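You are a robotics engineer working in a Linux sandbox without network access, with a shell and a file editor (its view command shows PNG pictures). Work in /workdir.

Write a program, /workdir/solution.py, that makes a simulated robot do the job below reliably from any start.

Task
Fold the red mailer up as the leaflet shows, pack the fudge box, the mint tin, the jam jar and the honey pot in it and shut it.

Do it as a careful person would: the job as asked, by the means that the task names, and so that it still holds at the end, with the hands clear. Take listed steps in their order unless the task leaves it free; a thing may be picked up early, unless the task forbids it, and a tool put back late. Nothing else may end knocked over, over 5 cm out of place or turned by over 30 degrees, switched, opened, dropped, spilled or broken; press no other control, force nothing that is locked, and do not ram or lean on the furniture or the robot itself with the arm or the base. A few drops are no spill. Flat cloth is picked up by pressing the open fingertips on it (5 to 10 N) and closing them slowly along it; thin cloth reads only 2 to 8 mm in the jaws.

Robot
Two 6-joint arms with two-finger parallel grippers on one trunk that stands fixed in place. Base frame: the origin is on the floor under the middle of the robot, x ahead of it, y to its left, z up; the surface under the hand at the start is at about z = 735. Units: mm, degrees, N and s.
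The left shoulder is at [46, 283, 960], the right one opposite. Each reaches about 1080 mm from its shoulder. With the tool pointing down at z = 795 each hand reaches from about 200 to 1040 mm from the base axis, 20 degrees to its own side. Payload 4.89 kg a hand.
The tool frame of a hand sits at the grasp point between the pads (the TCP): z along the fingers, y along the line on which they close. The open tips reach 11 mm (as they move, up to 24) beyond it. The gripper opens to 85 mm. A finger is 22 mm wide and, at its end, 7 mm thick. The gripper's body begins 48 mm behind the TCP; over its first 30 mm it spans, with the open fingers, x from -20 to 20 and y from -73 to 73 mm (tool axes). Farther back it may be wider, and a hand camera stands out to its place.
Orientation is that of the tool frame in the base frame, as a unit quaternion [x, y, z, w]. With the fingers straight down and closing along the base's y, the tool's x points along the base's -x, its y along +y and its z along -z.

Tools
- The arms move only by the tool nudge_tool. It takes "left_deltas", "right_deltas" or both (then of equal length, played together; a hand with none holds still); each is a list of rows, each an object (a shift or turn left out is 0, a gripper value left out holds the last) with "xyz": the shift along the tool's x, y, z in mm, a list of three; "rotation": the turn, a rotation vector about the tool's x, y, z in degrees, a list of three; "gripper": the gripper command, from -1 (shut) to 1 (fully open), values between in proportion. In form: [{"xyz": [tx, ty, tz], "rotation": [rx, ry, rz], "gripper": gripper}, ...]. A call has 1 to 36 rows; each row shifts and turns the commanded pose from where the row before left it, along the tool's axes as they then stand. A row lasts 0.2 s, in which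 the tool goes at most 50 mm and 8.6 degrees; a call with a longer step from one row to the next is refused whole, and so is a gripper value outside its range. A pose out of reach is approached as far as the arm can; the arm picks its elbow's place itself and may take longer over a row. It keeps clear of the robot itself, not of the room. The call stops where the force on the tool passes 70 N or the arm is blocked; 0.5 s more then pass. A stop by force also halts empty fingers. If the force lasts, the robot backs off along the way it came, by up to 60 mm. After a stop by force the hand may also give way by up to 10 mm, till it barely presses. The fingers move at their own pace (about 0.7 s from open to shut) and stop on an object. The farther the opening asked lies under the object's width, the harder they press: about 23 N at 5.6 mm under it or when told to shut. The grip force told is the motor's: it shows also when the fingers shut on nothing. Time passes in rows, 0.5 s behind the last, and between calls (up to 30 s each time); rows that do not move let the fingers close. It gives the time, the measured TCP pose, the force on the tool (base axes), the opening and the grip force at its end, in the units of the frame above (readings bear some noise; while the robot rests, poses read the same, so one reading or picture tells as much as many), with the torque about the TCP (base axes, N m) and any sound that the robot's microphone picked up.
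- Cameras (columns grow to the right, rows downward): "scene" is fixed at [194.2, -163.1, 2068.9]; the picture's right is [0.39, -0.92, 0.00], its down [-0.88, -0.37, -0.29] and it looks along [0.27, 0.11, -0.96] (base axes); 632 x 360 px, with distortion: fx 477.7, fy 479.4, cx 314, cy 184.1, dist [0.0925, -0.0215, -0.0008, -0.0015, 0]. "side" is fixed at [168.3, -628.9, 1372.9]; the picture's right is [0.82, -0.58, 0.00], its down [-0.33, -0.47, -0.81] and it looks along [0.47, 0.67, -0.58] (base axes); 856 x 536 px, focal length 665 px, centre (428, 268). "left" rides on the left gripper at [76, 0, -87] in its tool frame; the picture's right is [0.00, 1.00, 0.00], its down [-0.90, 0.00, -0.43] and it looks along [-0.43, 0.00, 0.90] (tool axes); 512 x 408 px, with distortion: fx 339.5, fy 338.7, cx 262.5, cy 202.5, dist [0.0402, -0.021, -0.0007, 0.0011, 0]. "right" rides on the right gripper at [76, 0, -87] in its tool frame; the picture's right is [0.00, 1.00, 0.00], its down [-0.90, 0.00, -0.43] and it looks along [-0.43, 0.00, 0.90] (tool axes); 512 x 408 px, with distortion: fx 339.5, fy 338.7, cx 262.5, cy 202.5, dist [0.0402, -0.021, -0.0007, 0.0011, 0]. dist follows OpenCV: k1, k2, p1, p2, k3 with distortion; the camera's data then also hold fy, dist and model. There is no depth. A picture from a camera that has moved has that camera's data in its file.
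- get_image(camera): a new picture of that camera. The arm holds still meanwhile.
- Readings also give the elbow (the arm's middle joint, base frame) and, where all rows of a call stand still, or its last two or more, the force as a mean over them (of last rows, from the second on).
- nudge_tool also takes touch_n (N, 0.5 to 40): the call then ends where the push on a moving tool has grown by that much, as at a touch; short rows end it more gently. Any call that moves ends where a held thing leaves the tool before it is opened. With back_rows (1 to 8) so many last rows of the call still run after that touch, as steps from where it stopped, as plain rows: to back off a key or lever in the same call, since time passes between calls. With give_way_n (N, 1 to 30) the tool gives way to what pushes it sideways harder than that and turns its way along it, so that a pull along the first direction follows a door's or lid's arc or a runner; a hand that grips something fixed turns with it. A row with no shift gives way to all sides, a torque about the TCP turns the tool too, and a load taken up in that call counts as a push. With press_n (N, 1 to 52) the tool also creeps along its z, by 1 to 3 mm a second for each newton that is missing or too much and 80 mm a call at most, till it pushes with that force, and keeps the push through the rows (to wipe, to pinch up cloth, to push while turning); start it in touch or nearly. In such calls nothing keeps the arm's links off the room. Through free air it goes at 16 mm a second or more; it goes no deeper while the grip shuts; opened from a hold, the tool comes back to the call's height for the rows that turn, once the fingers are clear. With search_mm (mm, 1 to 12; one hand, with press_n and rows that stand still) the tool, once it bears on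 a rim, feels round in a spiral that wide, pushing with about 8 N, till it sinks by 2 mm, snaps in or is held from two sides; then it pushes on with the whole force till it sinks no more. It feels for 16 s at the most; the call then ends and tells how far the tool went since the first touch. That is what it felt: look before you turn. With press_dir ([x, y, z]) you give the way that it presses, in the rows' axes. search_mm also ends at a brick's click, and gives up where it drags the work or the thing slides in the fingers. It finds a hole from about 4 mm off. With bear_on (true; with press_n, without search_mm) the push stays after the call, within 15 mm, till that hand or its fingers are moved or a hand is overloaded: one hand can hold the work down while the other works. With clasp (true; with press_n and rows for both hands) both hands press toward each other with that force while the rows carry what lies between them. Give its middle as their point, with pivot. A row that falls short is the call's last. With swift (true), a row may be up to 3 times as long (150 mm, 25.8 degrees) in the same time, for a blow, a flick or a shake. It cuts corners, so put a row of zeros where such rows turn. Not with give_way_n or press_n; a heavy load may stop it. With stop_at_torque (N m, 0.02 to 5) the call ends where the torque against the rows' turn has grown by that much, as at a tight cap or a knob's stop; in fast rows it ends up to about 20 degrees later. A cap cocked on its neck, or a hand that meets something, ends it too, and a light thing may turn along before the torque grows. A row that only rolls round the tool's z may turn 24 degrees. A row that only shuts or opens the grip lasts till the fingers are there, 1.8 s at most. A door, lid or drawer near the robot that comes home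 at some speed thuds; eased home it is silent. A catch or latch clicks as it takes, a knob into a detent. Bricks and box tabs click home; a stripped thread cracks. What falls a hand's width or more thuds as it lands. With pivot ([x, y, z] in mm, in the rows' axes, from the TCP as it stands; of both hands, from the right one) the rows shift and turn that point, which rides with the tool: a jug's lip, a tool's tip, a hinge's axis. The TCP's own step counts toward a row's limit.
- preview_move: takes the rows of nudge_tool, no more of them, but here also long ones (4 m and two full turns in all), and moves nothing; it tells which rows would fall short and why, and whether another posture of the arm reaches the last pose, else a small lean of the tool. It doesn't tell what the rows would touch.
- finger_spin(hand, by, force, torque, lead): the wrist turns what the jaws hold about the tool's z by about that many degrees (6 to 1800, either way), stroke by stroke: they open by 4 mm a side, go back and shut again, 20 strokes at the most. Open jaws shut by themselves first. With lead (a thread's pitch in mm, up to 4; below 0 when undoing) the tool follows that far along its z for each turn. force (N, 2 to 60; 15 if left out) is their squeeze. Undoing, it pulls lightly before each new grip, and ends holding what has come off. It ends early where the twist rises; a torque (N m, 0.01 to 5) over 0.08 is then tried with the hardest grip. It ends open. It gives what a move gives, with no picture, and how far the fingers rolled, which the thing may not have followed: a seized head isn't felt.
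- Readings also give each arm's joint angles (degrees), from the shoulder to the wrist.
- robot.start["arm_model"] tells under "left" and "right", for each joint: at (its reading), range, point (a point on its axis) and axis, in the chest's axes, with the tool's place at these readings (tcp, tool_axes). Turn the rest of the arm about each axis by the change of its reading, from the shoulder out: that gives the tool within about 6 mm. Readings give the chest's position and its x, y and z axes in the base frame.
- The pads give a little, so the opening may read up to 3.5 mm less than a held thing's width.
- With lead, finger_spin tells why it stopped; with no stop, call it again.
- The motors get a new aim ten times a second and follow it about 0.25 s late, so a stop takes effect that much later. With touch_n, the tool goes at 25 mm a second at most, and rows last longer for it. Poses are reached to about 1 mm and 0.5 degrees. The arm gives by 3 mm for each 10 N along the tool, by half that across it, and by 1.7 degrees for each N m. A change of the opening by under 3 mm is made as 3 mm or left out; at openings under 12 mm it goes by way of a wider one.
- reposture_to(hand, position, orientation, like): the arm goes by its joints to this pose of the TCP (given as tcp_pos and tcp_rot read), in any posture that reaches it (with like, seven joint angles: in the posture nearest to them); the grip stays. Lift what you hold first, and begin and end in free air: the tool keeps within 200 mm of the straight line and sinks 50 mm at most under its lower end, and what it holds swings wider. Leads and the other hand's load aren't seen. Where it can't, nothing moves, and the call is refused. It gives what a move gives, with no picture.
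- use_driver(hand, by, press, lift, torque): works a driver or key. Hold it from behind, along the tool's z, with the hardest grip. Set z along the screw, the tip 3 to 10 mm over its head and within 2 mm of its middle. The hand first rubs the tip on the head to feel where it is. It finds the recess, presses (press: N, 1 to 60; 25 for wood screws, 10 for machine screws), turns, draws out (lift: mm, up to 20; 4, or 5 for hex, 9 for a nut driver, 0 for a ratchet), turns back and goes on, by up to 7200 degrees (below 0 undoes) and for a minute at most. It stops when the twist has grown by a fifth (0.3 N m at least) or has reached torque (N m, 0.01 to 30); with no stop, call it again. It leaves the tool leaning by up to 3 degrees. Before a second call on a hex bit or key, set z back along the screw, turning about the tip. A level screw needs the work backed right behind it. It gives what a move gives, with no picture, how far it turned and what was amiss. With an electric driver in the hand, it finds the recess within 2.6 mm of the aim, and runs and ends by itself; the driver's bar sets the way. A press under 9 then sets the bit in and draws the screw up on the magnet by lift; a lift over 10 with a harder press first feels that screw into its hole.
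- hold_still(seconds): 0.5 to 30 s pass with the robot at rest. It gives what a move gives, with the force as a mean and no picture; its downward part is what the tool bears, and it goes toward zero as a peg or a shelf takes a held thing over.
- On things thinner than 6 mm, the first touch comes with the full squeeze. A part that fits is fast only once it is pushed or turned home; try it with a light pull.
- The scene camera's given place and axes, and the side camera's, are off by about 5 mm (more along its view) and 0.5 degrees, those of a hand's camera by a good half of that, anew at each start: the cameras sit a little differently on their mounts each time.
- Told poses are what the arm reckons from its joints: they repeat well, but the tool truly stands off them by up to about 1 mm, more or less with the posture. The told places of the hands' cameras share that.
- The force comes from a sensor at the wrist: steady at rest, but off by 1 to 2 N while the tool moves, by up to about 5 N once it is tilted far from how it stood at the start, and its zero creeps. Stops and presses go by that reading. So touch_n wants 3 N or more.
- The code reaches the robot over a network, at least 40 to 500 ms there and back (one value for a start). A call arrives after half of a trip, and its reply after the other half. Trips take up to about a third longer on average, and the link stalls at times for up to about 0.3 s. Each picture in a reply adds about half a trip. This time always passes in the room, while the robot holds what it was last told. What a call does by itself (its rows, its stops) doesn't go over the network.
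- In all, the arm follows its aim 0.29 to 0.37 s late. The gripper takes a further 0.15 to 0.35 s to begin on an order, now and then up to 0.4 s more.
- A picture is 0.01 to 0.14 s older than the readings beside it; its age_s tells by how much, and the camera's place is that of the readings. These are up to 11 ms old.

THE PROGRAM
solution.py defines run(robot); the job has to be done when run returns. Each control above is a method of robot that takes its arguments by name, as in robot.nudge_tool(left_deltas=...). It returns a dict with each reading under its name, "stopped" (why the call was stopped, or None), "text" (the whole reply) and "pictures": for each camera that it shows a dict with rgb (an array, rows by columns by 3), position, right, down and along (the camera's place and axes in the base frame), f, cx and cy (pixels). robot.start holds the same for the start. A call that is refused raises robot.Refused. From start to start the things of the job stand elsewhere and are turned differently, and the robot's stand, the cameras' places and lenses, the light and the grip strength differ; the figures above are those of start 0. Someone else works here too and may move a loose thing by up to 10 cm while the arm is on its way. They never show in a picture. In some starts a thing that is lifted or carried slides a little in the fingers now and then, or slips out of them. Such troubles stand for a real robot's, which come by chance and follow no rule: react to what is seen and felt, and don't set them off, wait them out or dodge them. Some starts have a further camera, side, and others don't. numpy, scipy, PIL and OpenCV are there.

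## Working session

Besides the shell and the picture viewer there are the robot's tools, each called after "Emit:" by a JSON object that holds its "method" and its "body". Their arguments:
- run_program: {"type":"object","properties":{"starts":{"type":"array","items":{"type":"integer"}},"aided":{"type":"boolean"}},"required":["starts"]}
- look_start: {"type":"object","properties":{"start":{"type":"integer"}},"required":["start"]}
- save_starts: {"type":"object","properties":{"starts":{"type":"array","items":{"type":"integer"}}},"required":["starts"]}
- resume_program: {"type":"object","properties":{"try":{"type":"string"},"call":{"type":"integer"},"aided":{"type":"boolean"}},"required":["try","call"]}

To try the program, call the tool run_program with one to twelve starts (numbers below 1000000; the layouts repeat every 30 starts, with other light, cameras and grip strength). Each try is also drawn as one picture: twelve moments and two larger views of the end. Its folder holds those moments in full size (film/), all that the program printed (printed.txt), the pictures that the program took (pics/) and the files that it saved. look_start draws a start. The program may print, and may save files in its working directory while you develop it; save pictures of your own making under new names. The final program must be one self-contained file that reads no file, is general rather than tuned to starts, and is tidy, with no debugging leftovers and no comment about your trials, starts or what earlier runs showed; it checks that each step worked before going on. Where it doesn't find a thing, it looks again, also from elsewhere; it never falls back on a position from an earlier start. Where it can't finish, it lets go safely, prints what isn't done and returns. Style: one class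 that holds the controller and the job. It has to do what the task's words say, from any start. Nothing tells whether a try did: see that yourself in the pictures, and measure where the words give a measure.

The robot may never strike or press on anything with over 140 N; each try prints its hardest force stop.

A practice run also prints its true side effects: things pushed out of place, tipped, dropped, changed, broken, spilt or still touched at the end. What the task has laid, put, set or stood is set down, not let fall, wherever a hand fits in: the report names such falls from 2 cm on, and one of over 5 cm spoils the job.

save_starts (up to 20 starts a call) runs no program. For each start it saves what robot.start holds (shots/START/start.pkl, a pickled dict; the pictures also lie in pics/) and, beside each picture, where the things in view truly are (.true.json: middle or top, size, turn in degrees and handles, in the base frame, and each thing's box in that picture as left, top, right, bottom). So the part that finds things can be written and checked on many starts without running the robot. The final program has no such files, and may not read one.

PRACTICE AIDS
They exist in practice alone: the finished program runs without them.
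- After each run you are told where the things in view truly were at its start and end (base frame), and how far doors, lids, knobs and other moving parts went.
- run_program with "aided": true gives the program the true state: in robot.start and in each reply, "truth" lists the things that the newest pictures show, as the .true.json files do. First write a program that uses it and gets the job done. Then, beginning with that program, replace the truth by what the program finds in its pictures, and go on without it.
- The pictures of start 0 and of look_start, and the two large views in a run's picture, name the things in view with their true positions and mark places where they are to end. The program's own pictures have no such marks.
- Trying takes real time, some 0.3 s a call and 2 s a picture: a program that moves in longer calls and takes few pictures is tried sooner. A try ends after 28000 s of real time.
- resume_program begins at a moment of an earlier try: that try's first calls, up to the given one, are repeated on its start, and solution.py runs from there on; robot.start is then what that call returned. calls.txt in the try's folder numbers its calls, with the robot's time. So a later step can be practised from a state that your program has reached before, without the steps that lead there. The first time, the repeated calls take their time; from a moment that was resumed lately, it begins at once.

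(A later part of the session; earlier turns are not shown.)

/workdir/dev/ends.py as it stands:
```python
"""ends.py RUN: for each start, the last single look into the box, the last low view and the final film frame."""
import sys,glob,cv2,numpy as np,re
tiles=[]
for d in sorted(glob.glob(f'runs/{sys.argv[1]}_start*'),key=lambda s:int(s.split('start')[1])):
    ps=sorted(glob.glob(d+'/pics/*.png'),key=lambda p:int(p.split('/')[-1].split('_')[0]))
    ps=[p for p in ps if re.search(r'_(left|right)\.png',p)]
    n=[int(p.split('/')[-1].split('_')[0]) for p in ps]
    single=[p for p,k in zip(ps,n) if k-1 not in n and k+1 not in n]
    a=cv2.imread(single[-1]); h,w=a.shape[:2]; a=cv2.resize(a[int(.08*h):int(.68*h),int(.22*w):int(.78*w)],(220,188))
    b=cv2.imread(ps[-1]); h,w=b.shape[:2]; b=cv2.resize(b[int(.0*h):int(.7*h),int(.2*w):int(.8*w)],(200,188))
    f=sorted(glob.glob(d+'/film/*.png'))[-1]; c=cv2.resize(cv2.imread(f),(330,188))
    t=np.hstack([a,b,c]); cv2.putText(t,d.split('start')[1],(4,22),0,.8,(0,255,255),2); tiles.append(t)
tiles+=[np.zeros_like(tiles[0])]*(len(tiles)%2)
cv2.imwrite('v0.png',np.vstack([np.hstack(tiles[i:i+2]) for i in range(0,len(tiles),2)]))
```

```bash
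cd /workdir && python3 dev/ends.py 076 && for d in runs/076_start*; do echo $d; cat $d/printed.txt; done; ls runs/076_start188; ls runs/076_start188/film
```

```text
runs/076_start180
The mailer is folded, packed and shut.
runs/076_start181
The mailer is folded, packed and shut.
runs/076_start183
The mailer is folded, packed and shut.
runs/076_start185
The mailer is folded, packed and shut.
runs/076_start186
The fudge box slipped out of the fingers.
The mailer is folded, packed and shut.
runs/076_start188
The mailer is folded, packed and shut.
runs/076_start190
The mailer is folded, packed and shut.
runs/076_start191
The mailer is folded, packed and shut.
runs/076_start194
The fudge box slipped out of the fingers.
The mailer is folded, packed and shut.
runs/076_start195
The mailer is folded, packed and shut.
runs/076_start203
The mailer is folded, packed and shut.
runs/076_start206
The fudge box slipped out of the fingers.
The mailer is folded, packed and shut.
calls.txt
film
film.png
pics
printed.txt
solution.py
00_0s.png
01_28s.png
02_72s.png
03_97s.png
04_147s.png
05_186s.png
06_264s.png
07_336s.png
08_471s.png
09_591s.png
10_769s.png
11_844s.png
```

View /workdir/v0.png

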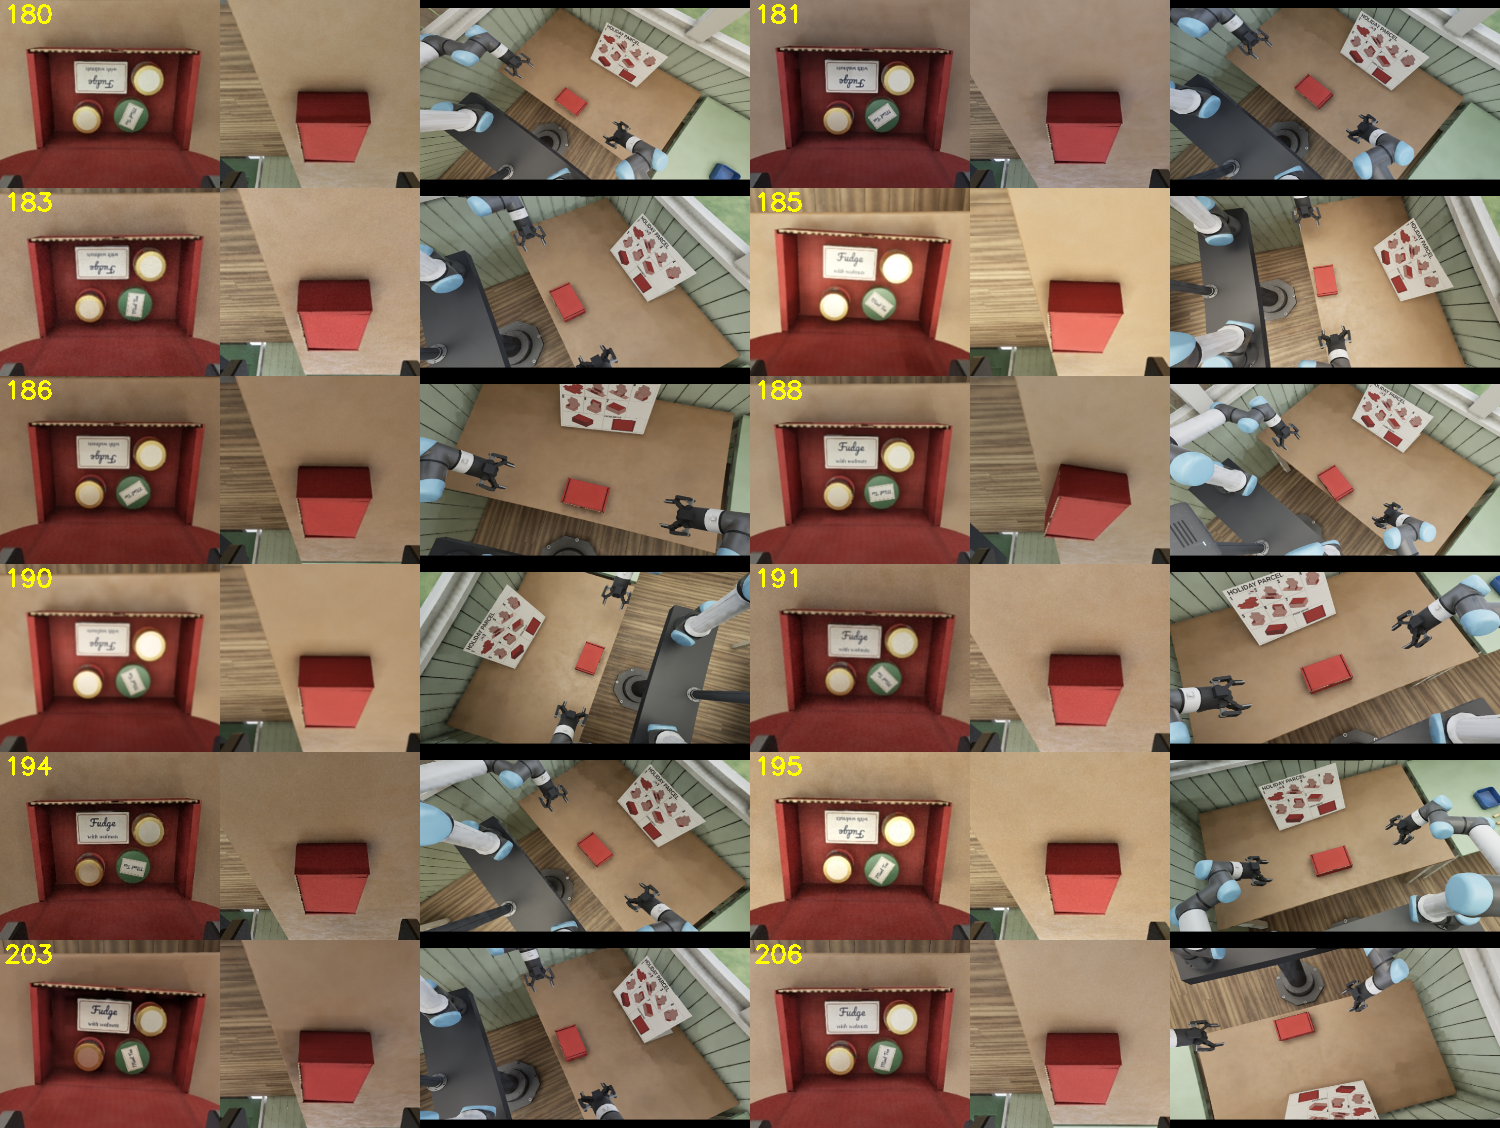

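```bash
cd /workdir && tail -75 runs/076_start188/calls.txt | cut -c1-230; ls runs/076_start188/pics | tail -30
```

```text
288 649.6 s get_image
289 650.8 s nudge_tool
290 653.0 s nudge_tool
291 655.2 s nudge_tool
292 656.4 s nudge_tool
293 660.4 s nudge_tool
294 662.4 s nudge_tool
295 663.9 s nudge_tool
296 665.3 s nudge_tool
297 667.3 s nudge_tool
298 667.5 s get_image
299 670.7 s nudge_tool
300 673.0 s nudge_tool
301 673.1 s get_image
302 673.3 s get_image
303 676.8 s nudge_tool
304 679.8 s nudge_tool
305 682.6 s nudge_tool
306 687.4 s nudge_tool
307 688.4 s nudge_tool
308 693.2 s nudge_tool
309 697.8 s hold_still
310 701.6 s nudge_tool
311 704.8 s nudge_tool
312 707.0 s nudge_tool
313 707.2 s get_image
314 707.4 s get_image
315 711.9 s nudge_tool
316 714.9 s nudge_tool
317 717.6 s nudge_tool
318 721.0 s nudge_tool
319 725.8 s nudge_tool
320 730.4 s hold_still
321 734.2 s nudge_tool
322 735.6 s nudge_tool
323 738.2 s nudge_tool
324 740.8 s nudge_tool
325 741.0 s get_image
326 741.2 s get_image
327 746.0 s nudge_tool
328 749.0 s nudge_tool
329 751.0 s nudge_tool
330 754.6 s nudge_tool
331 759.4 s nudge_tool
332 764.0 s hold_still
333 767.8 s nudge_tool
334 769.3 s nudge_tool
335 771.9 s nudge_tool
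336 774.5 s nudge_tool
337 774.6 s get_image
338 774.9 s get_image
339 779.3 s nudge_tool
340 782.3 s nudge_tool
341 785.0 s nudge_tool
342 788.4 s nudge_tool
343 790.8 s nudge_tool
344 794.0 s nudge_tool
345 797.6 s hold_still
346 800.0 s nudge_tool
347 803.0 s nudge_tool
348 804.8 s nudge_tool
349 807.2 s nudge_tool
350 812.8 s nudge_tool
351 815.2 s nudge_tool
352 819.8 s hold_still
353 821.2 s nudge_tool
354 824.6 s nudge_tool
355 827.0 s nudge_tool
356 833.6 s hold_still
357 836.4 s nudge_tool
358 837.8 s nudge_tool
359 840.4 s nudge_tool
360 843.6 s nudge_tool
361 843.8 s get_image
362 844.0 s get_image
317_left.json
317_left.png
328_left.json
328_left.png
331_left.json
331_left.png
333_left.json
333_left.png
344_left.json
344_left.png
347_right.json
347_right.png
348_left.json
348_left.png
360_right.json
360_right.png
361_left.json
361_left.png
373_right.json
373_right.png
374_left.json
374_left.png
386_right.json
386_right.png
387_left.json
387_left.png
411_right.json
411_right.png
412_left.json
412_left.png
```

```bash
cd /workdir && cat src/g_shut.py src/h_job.py src/z_run.py
```

```text
    # ---------------------------------------------------------------- shutting

    def fold_wing(self, side):
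        """Sweep the shut fingertips round the wing's crease, low down, where they hardly bend the lid."""
        def behind(turn, gap=0.0, out=0.0, up=0.0):
            off = CARD / 2 + FINGER * abs(sind(turn)) + 11.0 * abs(cosd(turn)) + gap
            radius = np.interp(turn, [0, 90], [42, 38])
            point = (87.0 + radius * cosd(turn) + off * sind(turn) + out,
                     HALF_DEPTH - radius * sind(turn) + off * cosd(turn), 118.0 + up)
            return self.at(side, point, (np.interp(turn, [20, 120], [45, 15]), np.interp(turn, [0, 90], [0, -18])))

        self.rest()
        self.hold_wall(-side)
        self.free_move({side: [behind(-25, 12, 65, 40), behind(-25, 12, 50), behind(-25, 12)]})
        self.move({side: [behind(turn) for turn in np.linspace(-20, 170, 20)]})
        self.wait(4.0)
        self.free_move({side: [behind(turn) for turn in (150, 130, 110, 85)]
                        + [behind(85, 10, 40, 30), self.rest_pose(side)]})
        self.let_go(-side)

    def crease_tuck(self, side):
        """Pinch the tuck flap from above and bend it over, the lid leaning back to make room."""
        def pinch(lid, tuck, width=0.0, out=0.0):
            turns, lengths = np.array([lid, lid + tuck]), np.array([119.5, 22.0 + out])
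            point = (35, HALF_DEPTH - lengths @ sind(turns), 64.5 + lengths @ cosd(turns))
            return np.r_[self.at(side, point, (0, -lid - tuck), 90)[:9], width]

        start = self.angles["lid"], min(self.angles["tuck"], 80.0)
        above = self.at(side, (190, 30, 265), (0, 0), 90, 80)
        self.free_move({side: [above, pinch(*start, 80, 50), pinch(*start, 80)]})
        self.move({side: [pinch(*start)] * 2})
        self.move({side: [pinch(-0.28 * tuck, tuck) for tuck in range(12, 101, 8) if tuck > start[1]]}, carrying=True)
        self.wait(3.0)
        self.move({side: [pinch(-28 + 4.5 * k, 100 - 5 * k) for k in range(1, 9)]}, carrying=True)
        self.free_move({side: [pinch(2, 58, 40)] * 4 + [pinch(2, 58, 40, 50), pinch(-4, 30, 40, 80)]})

    def tuck_in(self, side):
        """Fold the tuck flap over, then straddle it and the lid and swing both down.

        Once the flap is in the box, the finger on the lid goes on alone.
        """
        def straddle(lid, tuck, width=43.0, out=0.0):
            lean = np.interp(lid, [0, 20, 73], [-3, 0, 36])
            turns = np.array([lid, lid + tuck, lid + tuck - 90.0, lean])
            lengths = np.array([119.5, (43.0 * cosd(lid - lean) - 2.0) / sind(112), CARD / 2, out])
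            point = (15, HALF_DEPTH - lengths @ sind(turns), 64.5 + lengths @ cosd(turns))
            return self.at(side, point, (12, -lean), 90, width, 1, FINGER if lid + tuck < 90 + lean else 0.0)

        def bearing(lid, lean, up=0.0):
            point = (15, HALF_DEPTH - 86.0 * sind(lid), 66.0 + 86.0 * cosd(lid) + up)
            return self.at(side, point, (12, -lean), 90, 43, -1)

        self.free_move({side: [straddle(0, 50, out=45), straddle(0, 50, out=15)]})
        self.move({side: [straddle(0, tuck) for tuck in (50, 60, 72, 84, 96, 104, 112, 112)]})
        self.move({side: [straddle(lid, np.interp(lid, [62, 73], [112, 104])) for lid in np.linspace(4, 73, 24)]})
        self.move({side: [bearing(*stage) for stage in ((74, 30), (76, 22), (79, 10), (84, 0), (90, 0))]}, step=5.0)
        self.wait(4.0)
        self.free_move({side: [bearing(90, 0, height) for height in (15, 70)]})

    def press_lid(self, side):
        self.free_move({side: [self.at(side, (10, -42, height), (8, 0), 0, 60) for height in (150, 110)]})
        self.move({side: [self.at(side, (10, -42, 63), (8, 0), 0, 60)]}, step=6.0)
        self.wait(6.0)
        self.let_go(side)

    def reopen_lid(self, side):
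        """Push a lid whose tuck flap missed the box back upright, by the flap's edge."""
        def push(lid, out=0.0, up=-22.0):
            turns, lengths = np.array([lid, lid + self.angles["tuck"]]), np.array([119.5, 57.0])
            point = (35, HALF_DEPTH - lengths @ sind(turns), 64.5 + lengths @ cosd(turns))
            return self.against(side, point, -90, out, up)

        lid = self.angles["lid"]
        self.free_move({side: [self.at(side, (190, -90, 220), (0, 0), 90), push(lid, 15, 70), push(lid, 15)]})
        self.move({side: [push(angle) for angle in np.linspace(lid, -18, 16)]})
        self.wait(3.0)
        self.free_move({side: [push(-10), push(5, 10), push(5, 10, 50)]})
        self.angles["lid"] = 0.0

    def shut_lid(self):
        """Tuck the lid in and press it home; where its flap has missed the box, stand it up for a new try instead."""
        self.rest()
        self.hold_wall(RIGHT)
        if self.angles["lid"] > 62.0 and self.angles["tuck"] > 75.0:
            self.press_lid(LEFT)
        elif self.angles["lid"] > 25.0:
            self.reopen_lid(LEFT)
        else:
            self.crease_tuck(LEFT)
            if self.force(RIGHT)[2] < 15.0:
                raise Trouble("the holding hand slid off the wall")
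            self.tuck_in(LEFT)
            self.press_lid(LEFT)
        self.let_go(RIGHT)

    # ---------------------------------------------------------------- the job

    def back_off(self):
        """Open the fingers a little, draw both hands back, open them wide and take them up and to their own sides."""
        for side in HAND:
            self.take_aim_from_reading(side)
            self.width[side] = min(self.read(side, "grip_width") + 12.0, 85.0)
        with suppress(Trouble):
            self.free_move({side: self.pause(side, 4) + [np.r_[self.aim[side], 0, 0, 45, self.width[side]]]
                            for side in HAND}, step=15.0)
        with suppress(Trouble):
            self.free_move({side: [self.shifted(side, (0, 0, 0), 85)] * 5 for side in HAND})
            self.free_move({side: [self.raised(side, 275.0)] for side in HAND}, step=30.0)
        with suppress(Trouble):
            self.free_move({side: [self.overview(side)] for side in HAND})

    def attempt(self, action, *arguments):
        """Run an action; if it runs into trouble, get the hands clear so that the result can be looked at."""
        try:
            action(*arguments)
        except Trouble as trouble:
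            print(f"Backing off: {trouble}")
            self.back_off()

    def achieve(self, wanted, action, *arguments, tries=3, tilt=25.0):
        """Do a folding step, look at the result, and repeat it until the folds stand within their `wanted` ranges."""
        for _ in range(tries):
            self.attempt(action, *arguments)
            self.inspect(wanted, tilt)
            if all(low <= self.angles[name] <= high for name, (low, high) in wanted.items()):
                return
        raise Trouble("the card did not stay folded")

    def fold_long_walls(self):
        upright, flat = (68.0, 108.0), (-45.0, 30.0)
        back_ears, front_ears = ({(ear, side): flat for side in HAND} for ear in ("back ear", "front ear"))
        self.achieve({"back": upright, "lid": (-20, 20), "tuck": (-20, 70), **back_ears}, self.fold_back_wall)
        self.achieve({"front": upright, **front_ears}, self.fold_front_wall)
        self.push_back()

    def fold_all_ears(self):
        for side in (RIGHT, LEFT):
            self.achieve({(ear, side): (70, 120) for ear in ("back ear", "front ear")}, self.fold_ears, side)

    def fold_side_walls(self):
        for side in (LEFT, RIGHT):
            rolled = {("outer", side): (80, 100), ("top", side): (65, 115), ("inner", side): (65, 115)}
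            self.achieve(rolled, self.fold_side, side)

    def shut(self):
        self.inspect({})
        for side in (RIGHT, LEFT):
            self.achieve({("wing", side): (70, 115)}, self.fold_wing, side)
        # Seen from low down, a lid that is not quite shut stands out above the walls.
        self.achieve({"lid": (85, 125), "tuck": (75, 105)}, self.shut_lid, tries=6, tilt=55.0)

    def work(self):
        steps = [("finding the mailer and the treats", self.find_things),
                 ("lining the blank up", self.line_up_blank),
                 ("folding up the back and front walls", self.fold_long_walls),
                 ("folding the ears in", self.fold_all_ears),
                 ("rolling the side walls", self.fold_side_walls),
                 ("packing the treats", self.pack),
                 ("shutting the lid", self.shut)]
        for number, (_, step) in enumerate(steps):
            try:
                step()
            except (Trouble, self.robot.Refused) as trouble:
                print(f"Stopped: {trouble}. Not done: {'; '.join(what for what, _ in steps[number:])}.")
                self.back_off()
                return
        print("The mailer is folded, packed and shut.")


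def run(robot):
    MailerJob(robot).work()
```

View /workdir/runs/076_start188/film.png

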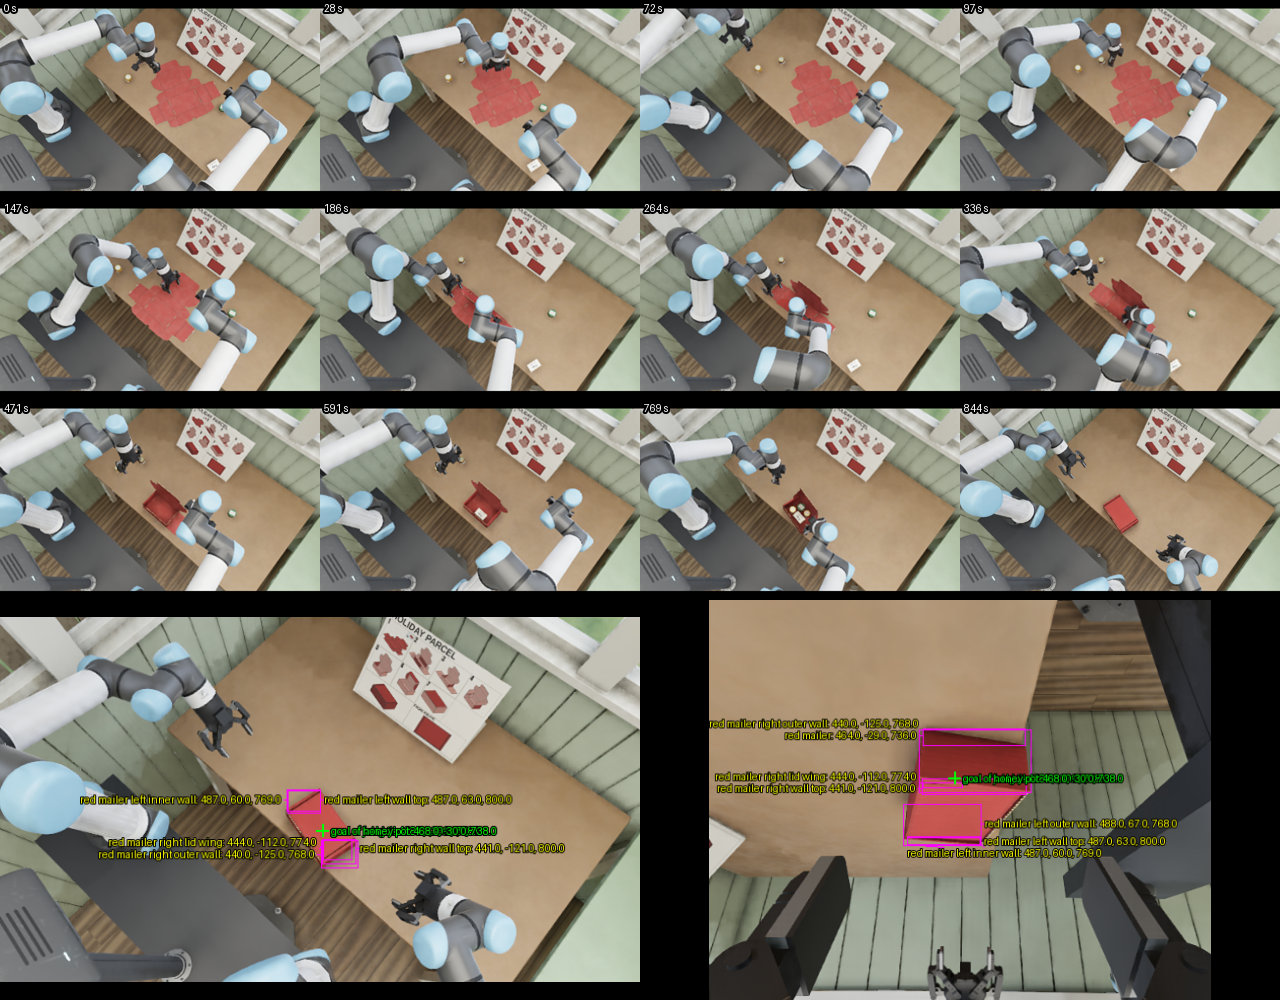

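```bash
cd /workdir && python3 -c "
from PIL import Image, ImageDraw
names=['347_right','348_left','360_right','361_left','373_right','374_left','386_right','387_left','411_right','412_left']
W,H=400,319
im=Image.new('RGB',(W*4,H*3))
for i,n in enumerate(names):
    p=Image.open(f'runs/076_start188/pics/{n}.png').resize((W,H))
    ImageDraw.Draw(p).text((4,4),n,fill='yellow')
    im.paste(p,((i%4)*W,(i//4)*H))
im.save('v1.png')
"; cat src/b_motion.py
```

```text
class MailerJob:
    def __init__(self, robot):
        self.robot = robot
        self.reading = dict(robot.start)
        self.box = np.zeros(3)  # x, y and heading of the mailer frame
        self.angles = dict.fromkeys(PANELS, 0.0)
        self.edge = self.leaflet = None  # base x of the table's front edge and of the leaflet's foot
        self.end = None  # base y of the table's left end
        self.spots = {}  # x, y and yaw of the treats that stand on the table
        self.mounts = {}
        self.aim = {}
        self.width = {side: float(self.read(side, "grip_width")) for side in HAND}
        for side in HAND:
            self.take_aim_from_reading(side)

    # ---------------------------------------------------------------- controller

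    def read(self, side, name):
        return np.array(self.reading[f"{HAND[side]}_{name}"], float)

    def to_base(self, point):
        return turn_z(self.box[2]) @ point + [self.box[0], self.box[1], TABLE]

    def to_mailer(self, point):
        return turn_z(-self.box[2]) @ (point - np.array([self.box[0], self.box[1], TABLE]))

    def force(self, side):
        """The force on a hand in the mailer frame, mirrored for the left hand."""
        return turn_z(-self.box[2]) @ self.read(side, "contact_force") * [side, 1, 1]

    def sag(self, side):
        """How far a hand stands off its aim, in the base frame."""
        return self.read(side, "tcp_pos") - self.aim[side][:3]

    def tip(self, side):
        """Where the point between the fingertips is, in the (mirrored) mailer frame."""
        reach = Rotation.from_quat(self.read(side, "tcp_rot")).apply([0.0, 0.0, tip_reach(self.width[side])])
        return self.to_mailer(self.read(side, "tcp_pos") + reach) * [side, 1, 1]

    def take_aim_from_reading(self, side):
        axes = Rotation.from_quat(self.read(side, "tcp_rot")).as_matrix()
        up = -axes[:2, 2]
        sine = np.hypot(*up)
        lean = up / max(sine, 1e-9) * np.degrees(np.arctan2(sine, -axes[2, 2]))
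        twist = attitude(lean, 0.0).T @ axes
        yaw = -np.degrees(np.arctan2(twist[1, 0], twist[0, 0]))
        near = self.aim[side][5] if side in self.aim else 30.0 * side
        self.aim[side] = np.r_[self.read(side, "tcp_pos"), lean, near + wrap(yaw - near)]

    @staticmethod
    def waypoint(point, lean=(0, 0), yaw=0.0, width=0.0, offset=None):
        """Base frame: the tool point `offset` (by default between the fingertips) lies at `point`."""
        offset = (0.0, 0.0, tip_reach(width)) if offset is None else offset
        return np.r_[point, lean, yaw, offset, width].astype(float)

    def at(self, side, point, lean=(0, 0), yaw=0.0, width=0.0, finger=0, back=0.0):
        """A waypoint in the mailer frame; finger = 1 or -1 puts that fingertip, `back` behind its pad, at the point."""
        lean = turn_z(self.box[2])[:2, :2] @ [side * lean[0], lean[1]]
        offset = (0.0, side * finger * (width / 2 + back), tip_reach(width))
        return self.waypoint(self.to_base(np.multiply(point, [side, 1, 1])), lean,
                             side * yaw + self.box[2] + 90.0, width, offset)

    def shifted(self, side, shift, width=None):
        """The present aim, moved by a shift in the (mirrored) mailer frame."""
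        aim = self.aim[side]
        point = aim[:3] + turn_z(self.box[2]) @ np.multiply(shift, [side, 1, 1])
        return self.waypoint(point, aim[3:5], aim[5], self.width[side] if width is None else width, (0, 0, 0))

    def raised(self, side, height):
        """The present aim, at least this high above the table."""
        return self.shifted(side, (0, 0, max(TABLE + height - self.aim[side][2], 0.0)))

    def interpolate(self, side, path, step, turn):
        """One TCP pose and opening for each row along a list of waypoints."""
        poses, last = [], self.aim[side]
        for goal in path:
            offset = goal[6:9]
            start = np.r_[last[:3] + attitude(last[3:5], last[5]) @ offset, last[3:]]
            change = goal[:6] - start
            angle = np.hypot(*change[3:5]) + abs(change[5])
            swing = np.radians(angle) * np.linalg.norm(offset)
            length = np.linalg.norm(change[:3])
            count = int(np.ceil(max(length / step, (length + swing) / 49.0, angle / turn, 1.0) - 1e-6))
            for part in np.arange(1, count + 1) / count:
                pose = start + part * change
                last = np.r_[pose[:3] - attitude(pose[3:5], pose[5]) @ offset, pose[3:]]
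                poses.append(np.r_[last, goal[9]])
        return poses

    def rows(self, side, poses):
        rows, last = [], self.aim[side]
        for pose in poses:
            axes, new_axes = attitude(last[3:5], last[5]), attitude(pose[3:5], pose[5])
            rows.append({"xyz": (axes.T @ (pose[:3] - last[:3])).tolist(),
                         "rotation": Rotation.from_matrix(axes.T @ new_axes).as_rotvec(degrees=True).tolist(),
                         "gripper": float(np.clip(pose[6] / 42.5 - 1.0, -1.0, 1.0))})
            last = pose
        return rows

    def move(self, paths, step=45.0, turn=8.5, carrying=False, **options):
        """Run the hands in `paths` through their waypoints; returns why the motion stopped, if it did."""
        poses = {side: self.interpolate(side, path, step, turn) for side, path in paths.items()}
        while any(poses.values()):
            count = min(36, max(map(len, poses.values())))
            batch = {side: (own + own[-1:] * count)[:count] for side, own in poses.items() if own}
            reply = self.robot.nudge_tool(**options, **{
                f"{HAND[side]}_deltas": self.rows(side, own) for side, own in batch.items()})
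            self.reading.update(reply)
            stopped, short = reply["stopped"], "short by" in reply["text"]
            for side, own in batch.items():
                self.aim[side], self.width[side] = own[-1][:6], own[-1][6]
                short |= "press_n" not in options and np.linalg.norm(self.sag(side)) > 32.0
            if stopped or short or "press_n" in options:
                for side in batch:
                    self.take_aim_from_reading(side)
            if short and not stopped:
                raise OutOfReach("a hand fell short of its aim")
            if not stopped:
                poses = {side: own[count:] for side, own in poses.items()}
            elif "left the tool" in stopped and not carrying:
                # Empty fingers that spring back from a push look like a lost load: go on.
                row = re.search(r"row (\d+)", stopped)
                done = int(row.group(1)) if row else count
                for side, own in batch.items():
                    rest = [np.r_[pose[:6], 0, 0, 0, pose[6]] for pose in poses[side][done - 1:] or own[-1:]]
                    poses[side] = self.interpolate(side, rest, 49.0, 8.55)
            elif "left the tool" in stopped or "touch_n" in options:
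                return stopped
            else:
                raise Trouble(stopped)
        return None

    def free_move(self, paths, **options):
        """A motion that ends in free air, where the reading shows what the arm is really told."""
        stopped = self.move(paths, **options)
        for side in paths:
            if np.linalg.norm(self.sag(side)) > 2.0:
                self.take_aim_from_reading(side)
        return stopped

    def press(self, paths, force, direction=(0, 0, -1), **options):
        """Run waypoints while pushing with a set force along a (mirrored) mailer-frame direction."""
        side = next(iter(paths))
        along = turn_z(self.box[2]) @ np.multiply(direction, [side, 1, 1])
        in_tool = attitude(self.aim[side][3:5], self.aim[side][5]).T @ along
        return self.move(paths, press_n=force, press_dir=in_tool.tolist(), **options)

    def wait(self, seconds):
        self.reading.update(self.robot.hold_still(seconds=seconds))

    def pause(self, side, rows=3):
        """Waypoints that keep a hand still, so that its fingers and its force reading settle."""
        return [self.shifted(side, (0, 0, 0))] * rows
```

View /workdir/v1.png

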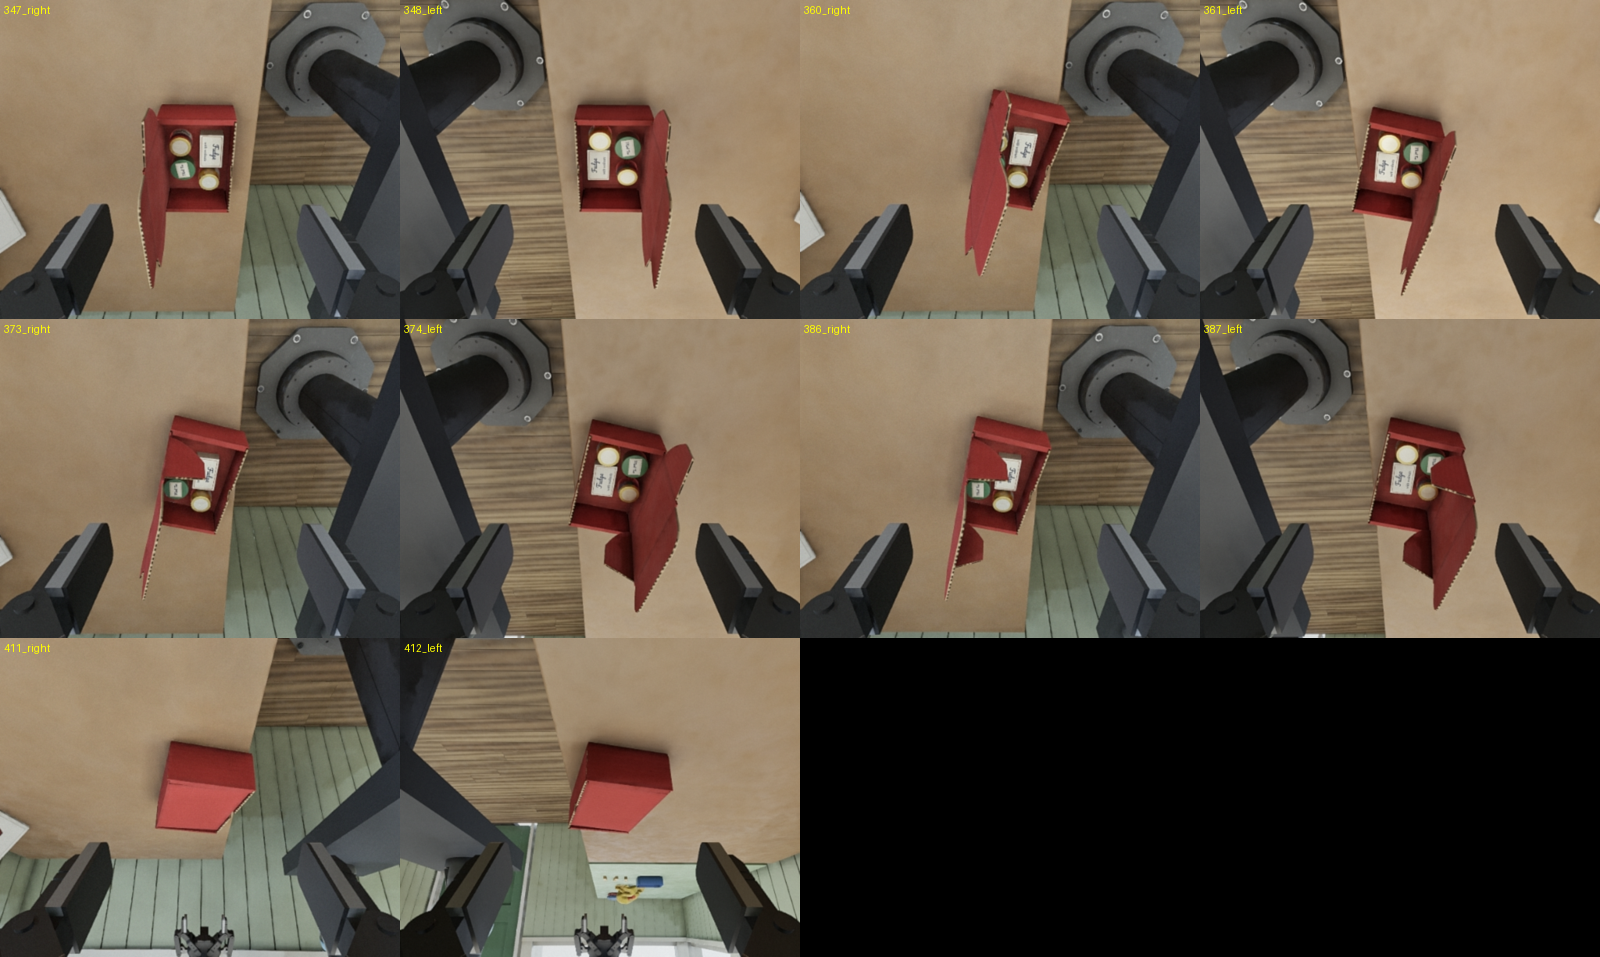

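```bash
cd /workdir && cat build.py; ls dev | tr '\n' ' '; echo; cat dev/x7.py; echo ------; cat dev/harness.py 2>/dev/null; grep -n "def hold_wall" -A 32 src/*.py; grep -n "def inspect" -B2 -A 45 src/d_look.py
```

```text
import sys,glob,re
parts=sorted(glob.glob('/workdir/src/*.py'))
txt=''.join(open(p).read() for p in parts if not(p.endswith('z_run.py') and len(sys.argv)>1))
if len(sys.argv)>1: txt+=open('/workdir/dev/harness.py').read()+open(sys.argv[1]).read()
open('/workdir/solution.py','w').write(txt); compile(txt,'solution.py','exec'); open('/workdir/log.txt','w').close()
__pycache__ col.py ends.py f2.py fake.py final_064.py final_076.py harness.py lib.py mont58.py pre_tidy.py sheet.py shots.py state.py sub.py top.py util.py v1.py v2.py v3.py v4.py x0.py x1.py x10.py x11.py x12.py x13.py x14.py x15.py x2.py x3.py x4.py x5.py x6.py x7.py x8.py x9.py 
def experiment(j):
    j.verbose=False
    j.work()
------

# ======================= dev harness =======================
import sys, inspect, builtins, time, pickle, traceback, os
np.set_printoptions(suppress=True,precision=1,linewidth=220)
_log=open('mylog.txt','w')
_vlog=open('moves.txt','w')
def log(*a): builtins.print(*a,file=_log,flush=True); builtins.print(*a,file=_vlog,flush=True)
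def print(*a): log('>>',*a)
RANGE=[[-170.0,170.0],[-95.0,112.0],[0,0],[2.0,164.0],[-66.0,273.0],[-170.0,170.0],[-175.0,175.0]]
SHORT={'front wall':'FW','back wall':'BW','lid':'LID','tuck flap':'TUCK','left lid wing':'lW','right lid wing':'rW','left front ear':'lFE','right front ear':'rFE','left back ear':'lBE','right back ear':'rBE','left outer wall':'lO','right outer wall':'rO','left wall top':'lT','right wall top':'rT','left inner wall':'lI','right inner wall':'rI'}
def balls(pose,w):
    R=attitude(pose[3:5],pose[5]); k=w/2
    B=[(0,0,z,45) for z in (-90,-115,-140,-165,-190,-215)]+[(0,0,-242,50),(0,0,-265,45),(76,0,-87,28),(50,0,-110,22),(-48,0,-110,20)]
    B+=[(0,sg*y,z,r) for sg in (1,-1) for y,z,r in ((k+4,tip_reach(w)-10,11),(k+4,-10,11),(k+18,-30,16),(k*.25+44,-62,18),(25,-55,22))]
    B=np.array(B,float); return B[:,:3]@R.T+pose[:3],B[:,3]
def clearance(a,wa,b,wb):
    (p,r),(q,s)=balls(a,wa),balls(b,wb)
    return (np.linalg.norm(p[:,None]-q[None],axis=2)-r[:,None]-s[None]).min()
FITS=[]; _fit=fit_mailer
def fit_mailer(*a,**k):
    FITS.append(_fit(*a,**k)); return FITS[-1]
class Counting:
    def __init__(s,r,j): s._r,s._j=r,j
    def __getattr__(s,n):
        v=getattr(s._r,n)
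        if n in('nudge_tool','get_image','hold_still'): s._j.calls+=1
        return v
class Dev(MailerJob):
    verbose=True; both=False
    def __init__(s,robot):
        s.calls=0; super().__init__(Counting(robot,s)); s.things={}; s.n=0; s.shots=[]; s.seen={}; s.quiet=False
        for t in robot.start.get('truth',[]): s.things[t['name']]=t
    def move(s,paths,**k):
        ps={d:(s.interpolate(d,paths[d],k.get('step',45),k.get('turn',8.5)) if d in paths else [np.r_[s.aim[d],s.width[d]]]) for d in HAND}
        n=max(map(len,ps.values())); cl=[clearance(*(v for d in HAND for v in (ps[d][min(i,len(ps[d])-1)],ps[d][min(i,len(ps[d])-1)][6]))) for i in range(n)]
        if min(cl)<35: log(f'!! hand clearance {min(cl):.0f} at row {int(np.argmin(cl))}/{n}')
        r=super().move(paths,**k)
        for d in paths:
            q=s.read(d,'joint angles'); rg=np.array(s.robot.start['arm_model'][HAND[d]]['range'] if 'arm_model' in s.robot.start else RANGE)
            m=np.minimum(q-rg[:,0],rg[:,1]-q); m[2]=99
            if m.min()<12 or abs(sind(q[5]))<0.3: log('!! joints',HAND[d],q)
        if r and not s.verbose: log('   stop:',inspect.stack()[1].function,inspect.stack()[2].function,r[:110]) if 'touch' not in r and 'set_down' not in inspect.stack()[1].function else 0
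        if True:
            extra=' | '.join(l for l in s.reading['text'].split('\n') if l and not l.startswith(('left_','right_','t:','chest','left joints','right joints')))
            out=f"t{s.reading['t']:.1f}"
            for side in (HAND if s.both else paths):
                ax=Rotation.from_quat(s.read(side,'tcp_rot')).as_matrix(); w=float(s.read(side,'grip_width')); p=s.read(side,'tcp_pos')
                tip=s.to_mailer(p+ax@[0,0,tip_reach(max(w,0))])*[side,1,1]
                err=turn_z(-s.box[2])@(p-s.aim[side][:3])*[side,1,1]
                out+=f" {HAND[side][0].upper()} tip{tip} e{err} F{s.force(side)} w{w:.1f}".replace('  ',' ').replace('[ ','[')
            builtins.print(f'c{s.calls}',[f.function for f in inspect.stack()[1:4] if f.function not in('free_move','press')][0],out,extra[:200],file=_vlog,flush=True)
            if s.verbose: log(out,extra[:200])
        return r
    def truth(s,label='',cams=('scene','side'),setbox=False):
        seen={}
        for c in cams:
            try: r=s.robot.get_image(camera=c)
            except s.robot.Refused: continue
            for t in r.get('truth',[]): s.things[t['name']]=t; seen[t['name']]=t
        m=seen.get('red mailer',{})
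        log('==',label,m.get('centre'),m.get('yaw'),'tilt',m.get('tilt'),' '.join(f"{SHORT[n[11:]]}={t['now']:.0f}" for n,t in sorted(seen.items()) if 'now' in t and abs(t['now'])>1.5))
        if setbox: s.setbox(seen)
        return seen
    def setbox(s,seen):
        ang={KEY[n[11:]]:t['now'] for n,t in seen.items() if 'now' in t}; fr=panel_frames(ang); A=[];B=[]
        for n,t in seen.items():
            if n=='red mailer': A.append((0,0)); B.append(t['centre'][:2])
            if 'now' not in t: continue
            k=KEY[n[11:]]; par=PANELS[k][0]; ok=True; q=par
            while q!='base': ok&=q in ang and abs(ang[q])<1; q=PANELS[q][0]
            if not ok or (isinstance(k,tuple) and k[0] not in('outer','top','inner')): continue
            A.append(PANELS[k][1]); B.append(t['pivot'][:2])
            if abs(ang[k])<1: A.append(np.add(PANELS[k][1],np.multiply(PANELS[k][2],MID[k if isinstance(k,str) else k[0]]))); B.append(t['centre'][:2])
        if len(A)<3: return
        A=np.array(A,float);B=np.array(B,float); a=A-A.mean(0); b=B-B.mean(0)
        h=np.degrees(np.arctan2((a[:,0]*b[:,1]-a[:,1]*b[:,0]).sum(),(a*b).sum()))
        s.box=np.r_[B.mean(0)-turn_z(h)[:2,:2]@A.mean(0),h]
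        if not s.quiet: log('   box',s.box,len(A))
    def look(s,paths):
        try: s.free_move({side: path + path[-1:] for side, path in paths.items()})
        except OutOfReach: log('!! look fell short',[f.function for f in inspect.stack()[1:3]])
        out=[]; s.seen={}
        for side in paths:
            r=s.robot.get_image(camera=HAND[side]); p=r['pictures'][HAND[side]]
            for t in r.get('truth',[]): s.things[t['name']]=t; s.seen[t['name']]=t
            out.append(remounted(make_view(p,HAND[side]),s.mounts)); s.n+=1
            s.shots.append(dict(n=s.n,t=s.reading['t'],who=[f.function for f in inspect.stack()[1:5]],camera=HAND[side],pic=p,box=s.box.copy(),angles=dict(s.angles),mounts=s.mounts,truth=r.get('truth',[])))
        return out
    def truebox(s):
        keep=s.box; q=s.quiet; s.quiet=True; s.setbox(s.seen); s.quiet=q; b=s.box; s.box=keep; return b
    def inspect(s,changed,*a,**k):
        t0=time.time(); r=super().inspect(changed,*a,**k); s.report('inspect:'+getattr(inspect.stack()[1].frame.f_locals.get('action'),'__name__',inspect.stack()[1].function),getattr(s,'lastfit',None)); return r
    def report(s,label,fit=None):
        tr={KEY[n[11:]]:t['now'] for n,t in s.seen.items() if 'now' in t}; inv={v:SHORT[k] for k,v in KEY.items()}
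        m=s.seen.get('red mailer'); e=''
        if m: e=f"err{s.box-np.r_[m['centre'][:2],m['yaw']]} tilt{m['tilt']}"
        log(f"== t{s.reading['t']:.0f} c{s.calls} {label} box{s.box} {e}",f'{FITS[-1].confirmed}/{FITS[-1].expected}',' '.join(f"{inv[k]}={s.angles[k]:.0f}"+(f"/{tr[k]:.0f}" if k in tr else '') for k in inv if abs(s.angles[k])>2 or abs(tr.get(k,0))>2))
    def find_blank(s):
        r=super().find_blank(); s.report('blank'); return r
    def find_things(s):
        super().find_things(); log('   table',s.edge,s.end,s.leaflet-s.edge,{n[:4]:p[:2].round().tolist() for n,p in s.spots.items()})
    def pick(s,name,*a):
        r=super().pick(name,*a); t=s.things.get(name,{}); log(f"   t{s.reading['t']:.0f} c{s.calls} picked",name,s.spots[name],'true',t.get('centre'),'yaw',round(r[1]),'w',round(float(s.read(r[0],'grip_width')),1)); return r
    def look_inside(s,side):
        r=super().look_inside(side); log(f"   t{s.reading['t']:.0f} c{s.calls} inside",len(r),s.box,[(n[:4],s.to_mailer(np.array(t['centre'])).round().tolist(),t.get('tilt')) for n,t in s.seen.items() if n in TREATS]); return r
    def free_place(s,name,c):
        r=super().free_place(name,c)
        if r!=TREATS[name]: log('   free_place',name,r.place)
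        return r
    def attempt(s,action,*a):
        def act(*a):
            try: action(*a)
            except Trouble:
                log(f'!! c{s.calls}',' > '.join(f.name for f in traceback.extract_tb(sys.exc_info()[2])[1:] if f.name not in('move','free_move'))); raise
        return super().attempt(act,*a)
    def relocate(s): s.truth('locate',setbox=True)
MID={'front':31.3,'back':31.5,'lid':60,'tuck':28,'outer':31.8,'top':3.6,'inner':31.1}
KEY={'front wall':'front','back wall':'back','lid':'lid','tuck flap':'tuck'}
for _d,_n in HAND.items(): KEY.update({f'{_n} {a}':(b,_d) for a,b in(('lid wing','wing'),('front ear',)*2,('back ear',)*2,('outer wall','outer'),('wall top','top'),('inner wall','inner'))})
def run(robot):
    t0=time.time(); j=Dev(robot); log('-----------',time.strftime('%H:%M:%S'))
    try: experiment(j)
    except Exception:
        log(''.join(l for l in traceback.format_exc().splitlines(True) if not l.startswith('    ')).replace('File "solution.py", ',''))
        try: j.truth('failed')
        except Exception: pass
    log('real',round(time.time()-t0),'robot',round(j.reading['t'])); pickle.dump(j.shots,open('shots.pkl','wb'))
src/e_fold.py:17:    def hold_wall(self, side):
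src/e_fold.py-18-        self.hold(side, 102, -8, (24, 0), 90, 32, force=32, top=59.5)
src/e_fold.py-19-
src/e_fold.py-20-    def rest_pose(self, side):
src/e_fold.py-21-        return self.at(side, (210, -10, 150), (10, 0), 45, 40)
src/e_fold.py-22-
src/e_fold.py-23-    def rest(self):
src/e_fold.py-24-        self.free_move({side: [self.rest_pose(side)] for side in HAND})
src/e_fold.py-25-
src/e_fold.py-26-    def let_go(self, side):
src/e_fold.py-27-        """Lift a holding hand straight up and take it to its own side."""
src/e_fold.py-28-        self.free_move({side: [self.shifted(side, (0, 0, height)) for height in (8, 20, 95)] + [self.rest_pose(side)]})
src/e_fold.py-29-
src/e_fold.py-30-    def lift_off(self, side):
src/e_fold.py-31-        self.free_move({side: [self.shifted(side, shift) for shift in ((0, 0, 8), (2, 0, 20), (45, 0, 90))]})
src/e_fold.py-32-
src/e_fold.py-33-    def against(self, side, point, facing, out=0.0, up=0.0, lean=0.0):
src/e_fold.py-34-        """The shut fingers with their flat back against a point that faces `facing` (degrees from x)."""
src/e_fold.py-35-        outward = np.array([cosd(facing), sind(facing), 0.0])
src/e_fold.py-36-        return self.at(side, np.r_[point, 0.0][:3] + out * outward + [0, 0, up], lean * outward[:2], abs(facing), 0,
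src/e_fold.py-37-                       -1 if facing < 0 else 1, FINGER)
src/e_fold.py-38-
src/e_fold.py-39-    def pushing(self, side, crease, facing, angle, length, overlap, lean=0.0):
src/e_fold.py-40-        """The shut fingers behind a flap that stands at `angle`, reaching `overlap` past its edge."""
src/e_fold.py-41-        slope = max(angle, 90.0 - lean)
src/e_fold.py-42-        out = length * cosd(angle) - overlap * cosd(slope) + CARD / 2 * sind(angle)
src/e_fold.py-43-        up = length * sind(angle) - overlap * sind(slope) + CARD / 2 * (1 - cosd(angle))
src/e_fold.py-44-        return self.against(side, crease, facing, out, up, lean)
src/e_fold.py-45-
src/e_fold.py-46-    def touch_down(self, side):
src/e_fold.py-47-        """Set the fingertips lightly on the table just below them."""
src/e_fold.py-48-        free = self.force(side)[2]
src/e_fold.py-49-        for push in (4.0, 4.5, 5.5, 7.0, 9.0):
118-        raise Trouble("the flat mailer was lost from sight")
119-
120:    def inspect(self, wanted, tilt=25.0):
121-        """Measure the mailer's pose and folds; `wanted` gives the range for each fold that was just worked on."""
122-        views = self.side_views([0.0, -15.0, 0.0], tilt)
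123-        wanted = {**{wall: (self.angles[wall],) * 2 for wall in ("back", "front")}, **wanted}
124-        loose = [name for name in PANELS if name in wanted or abs(self.angles[name]) > 1.0]
125-        fits = []
126-        for roam in (18.0, 120.0):
127-            fits.append(fit_mailer(views, *scan_mailer(views, self.box, self.angles, wanted, roam), loose))
128-            if fits[-1].confirmed.sum() > 0.8 * fits[-1].expected.sum():
129-                break
130-        fit = max(fits, key=lambda fit: fit.confirmed.sum())
131-        if fit.confirmed.sum() < 0.4 * fit.expected.sum():
132-            raise Trouble("the mailer was lost from sight")
133-        self.box, self.angles = fit.box, fit.angles
```

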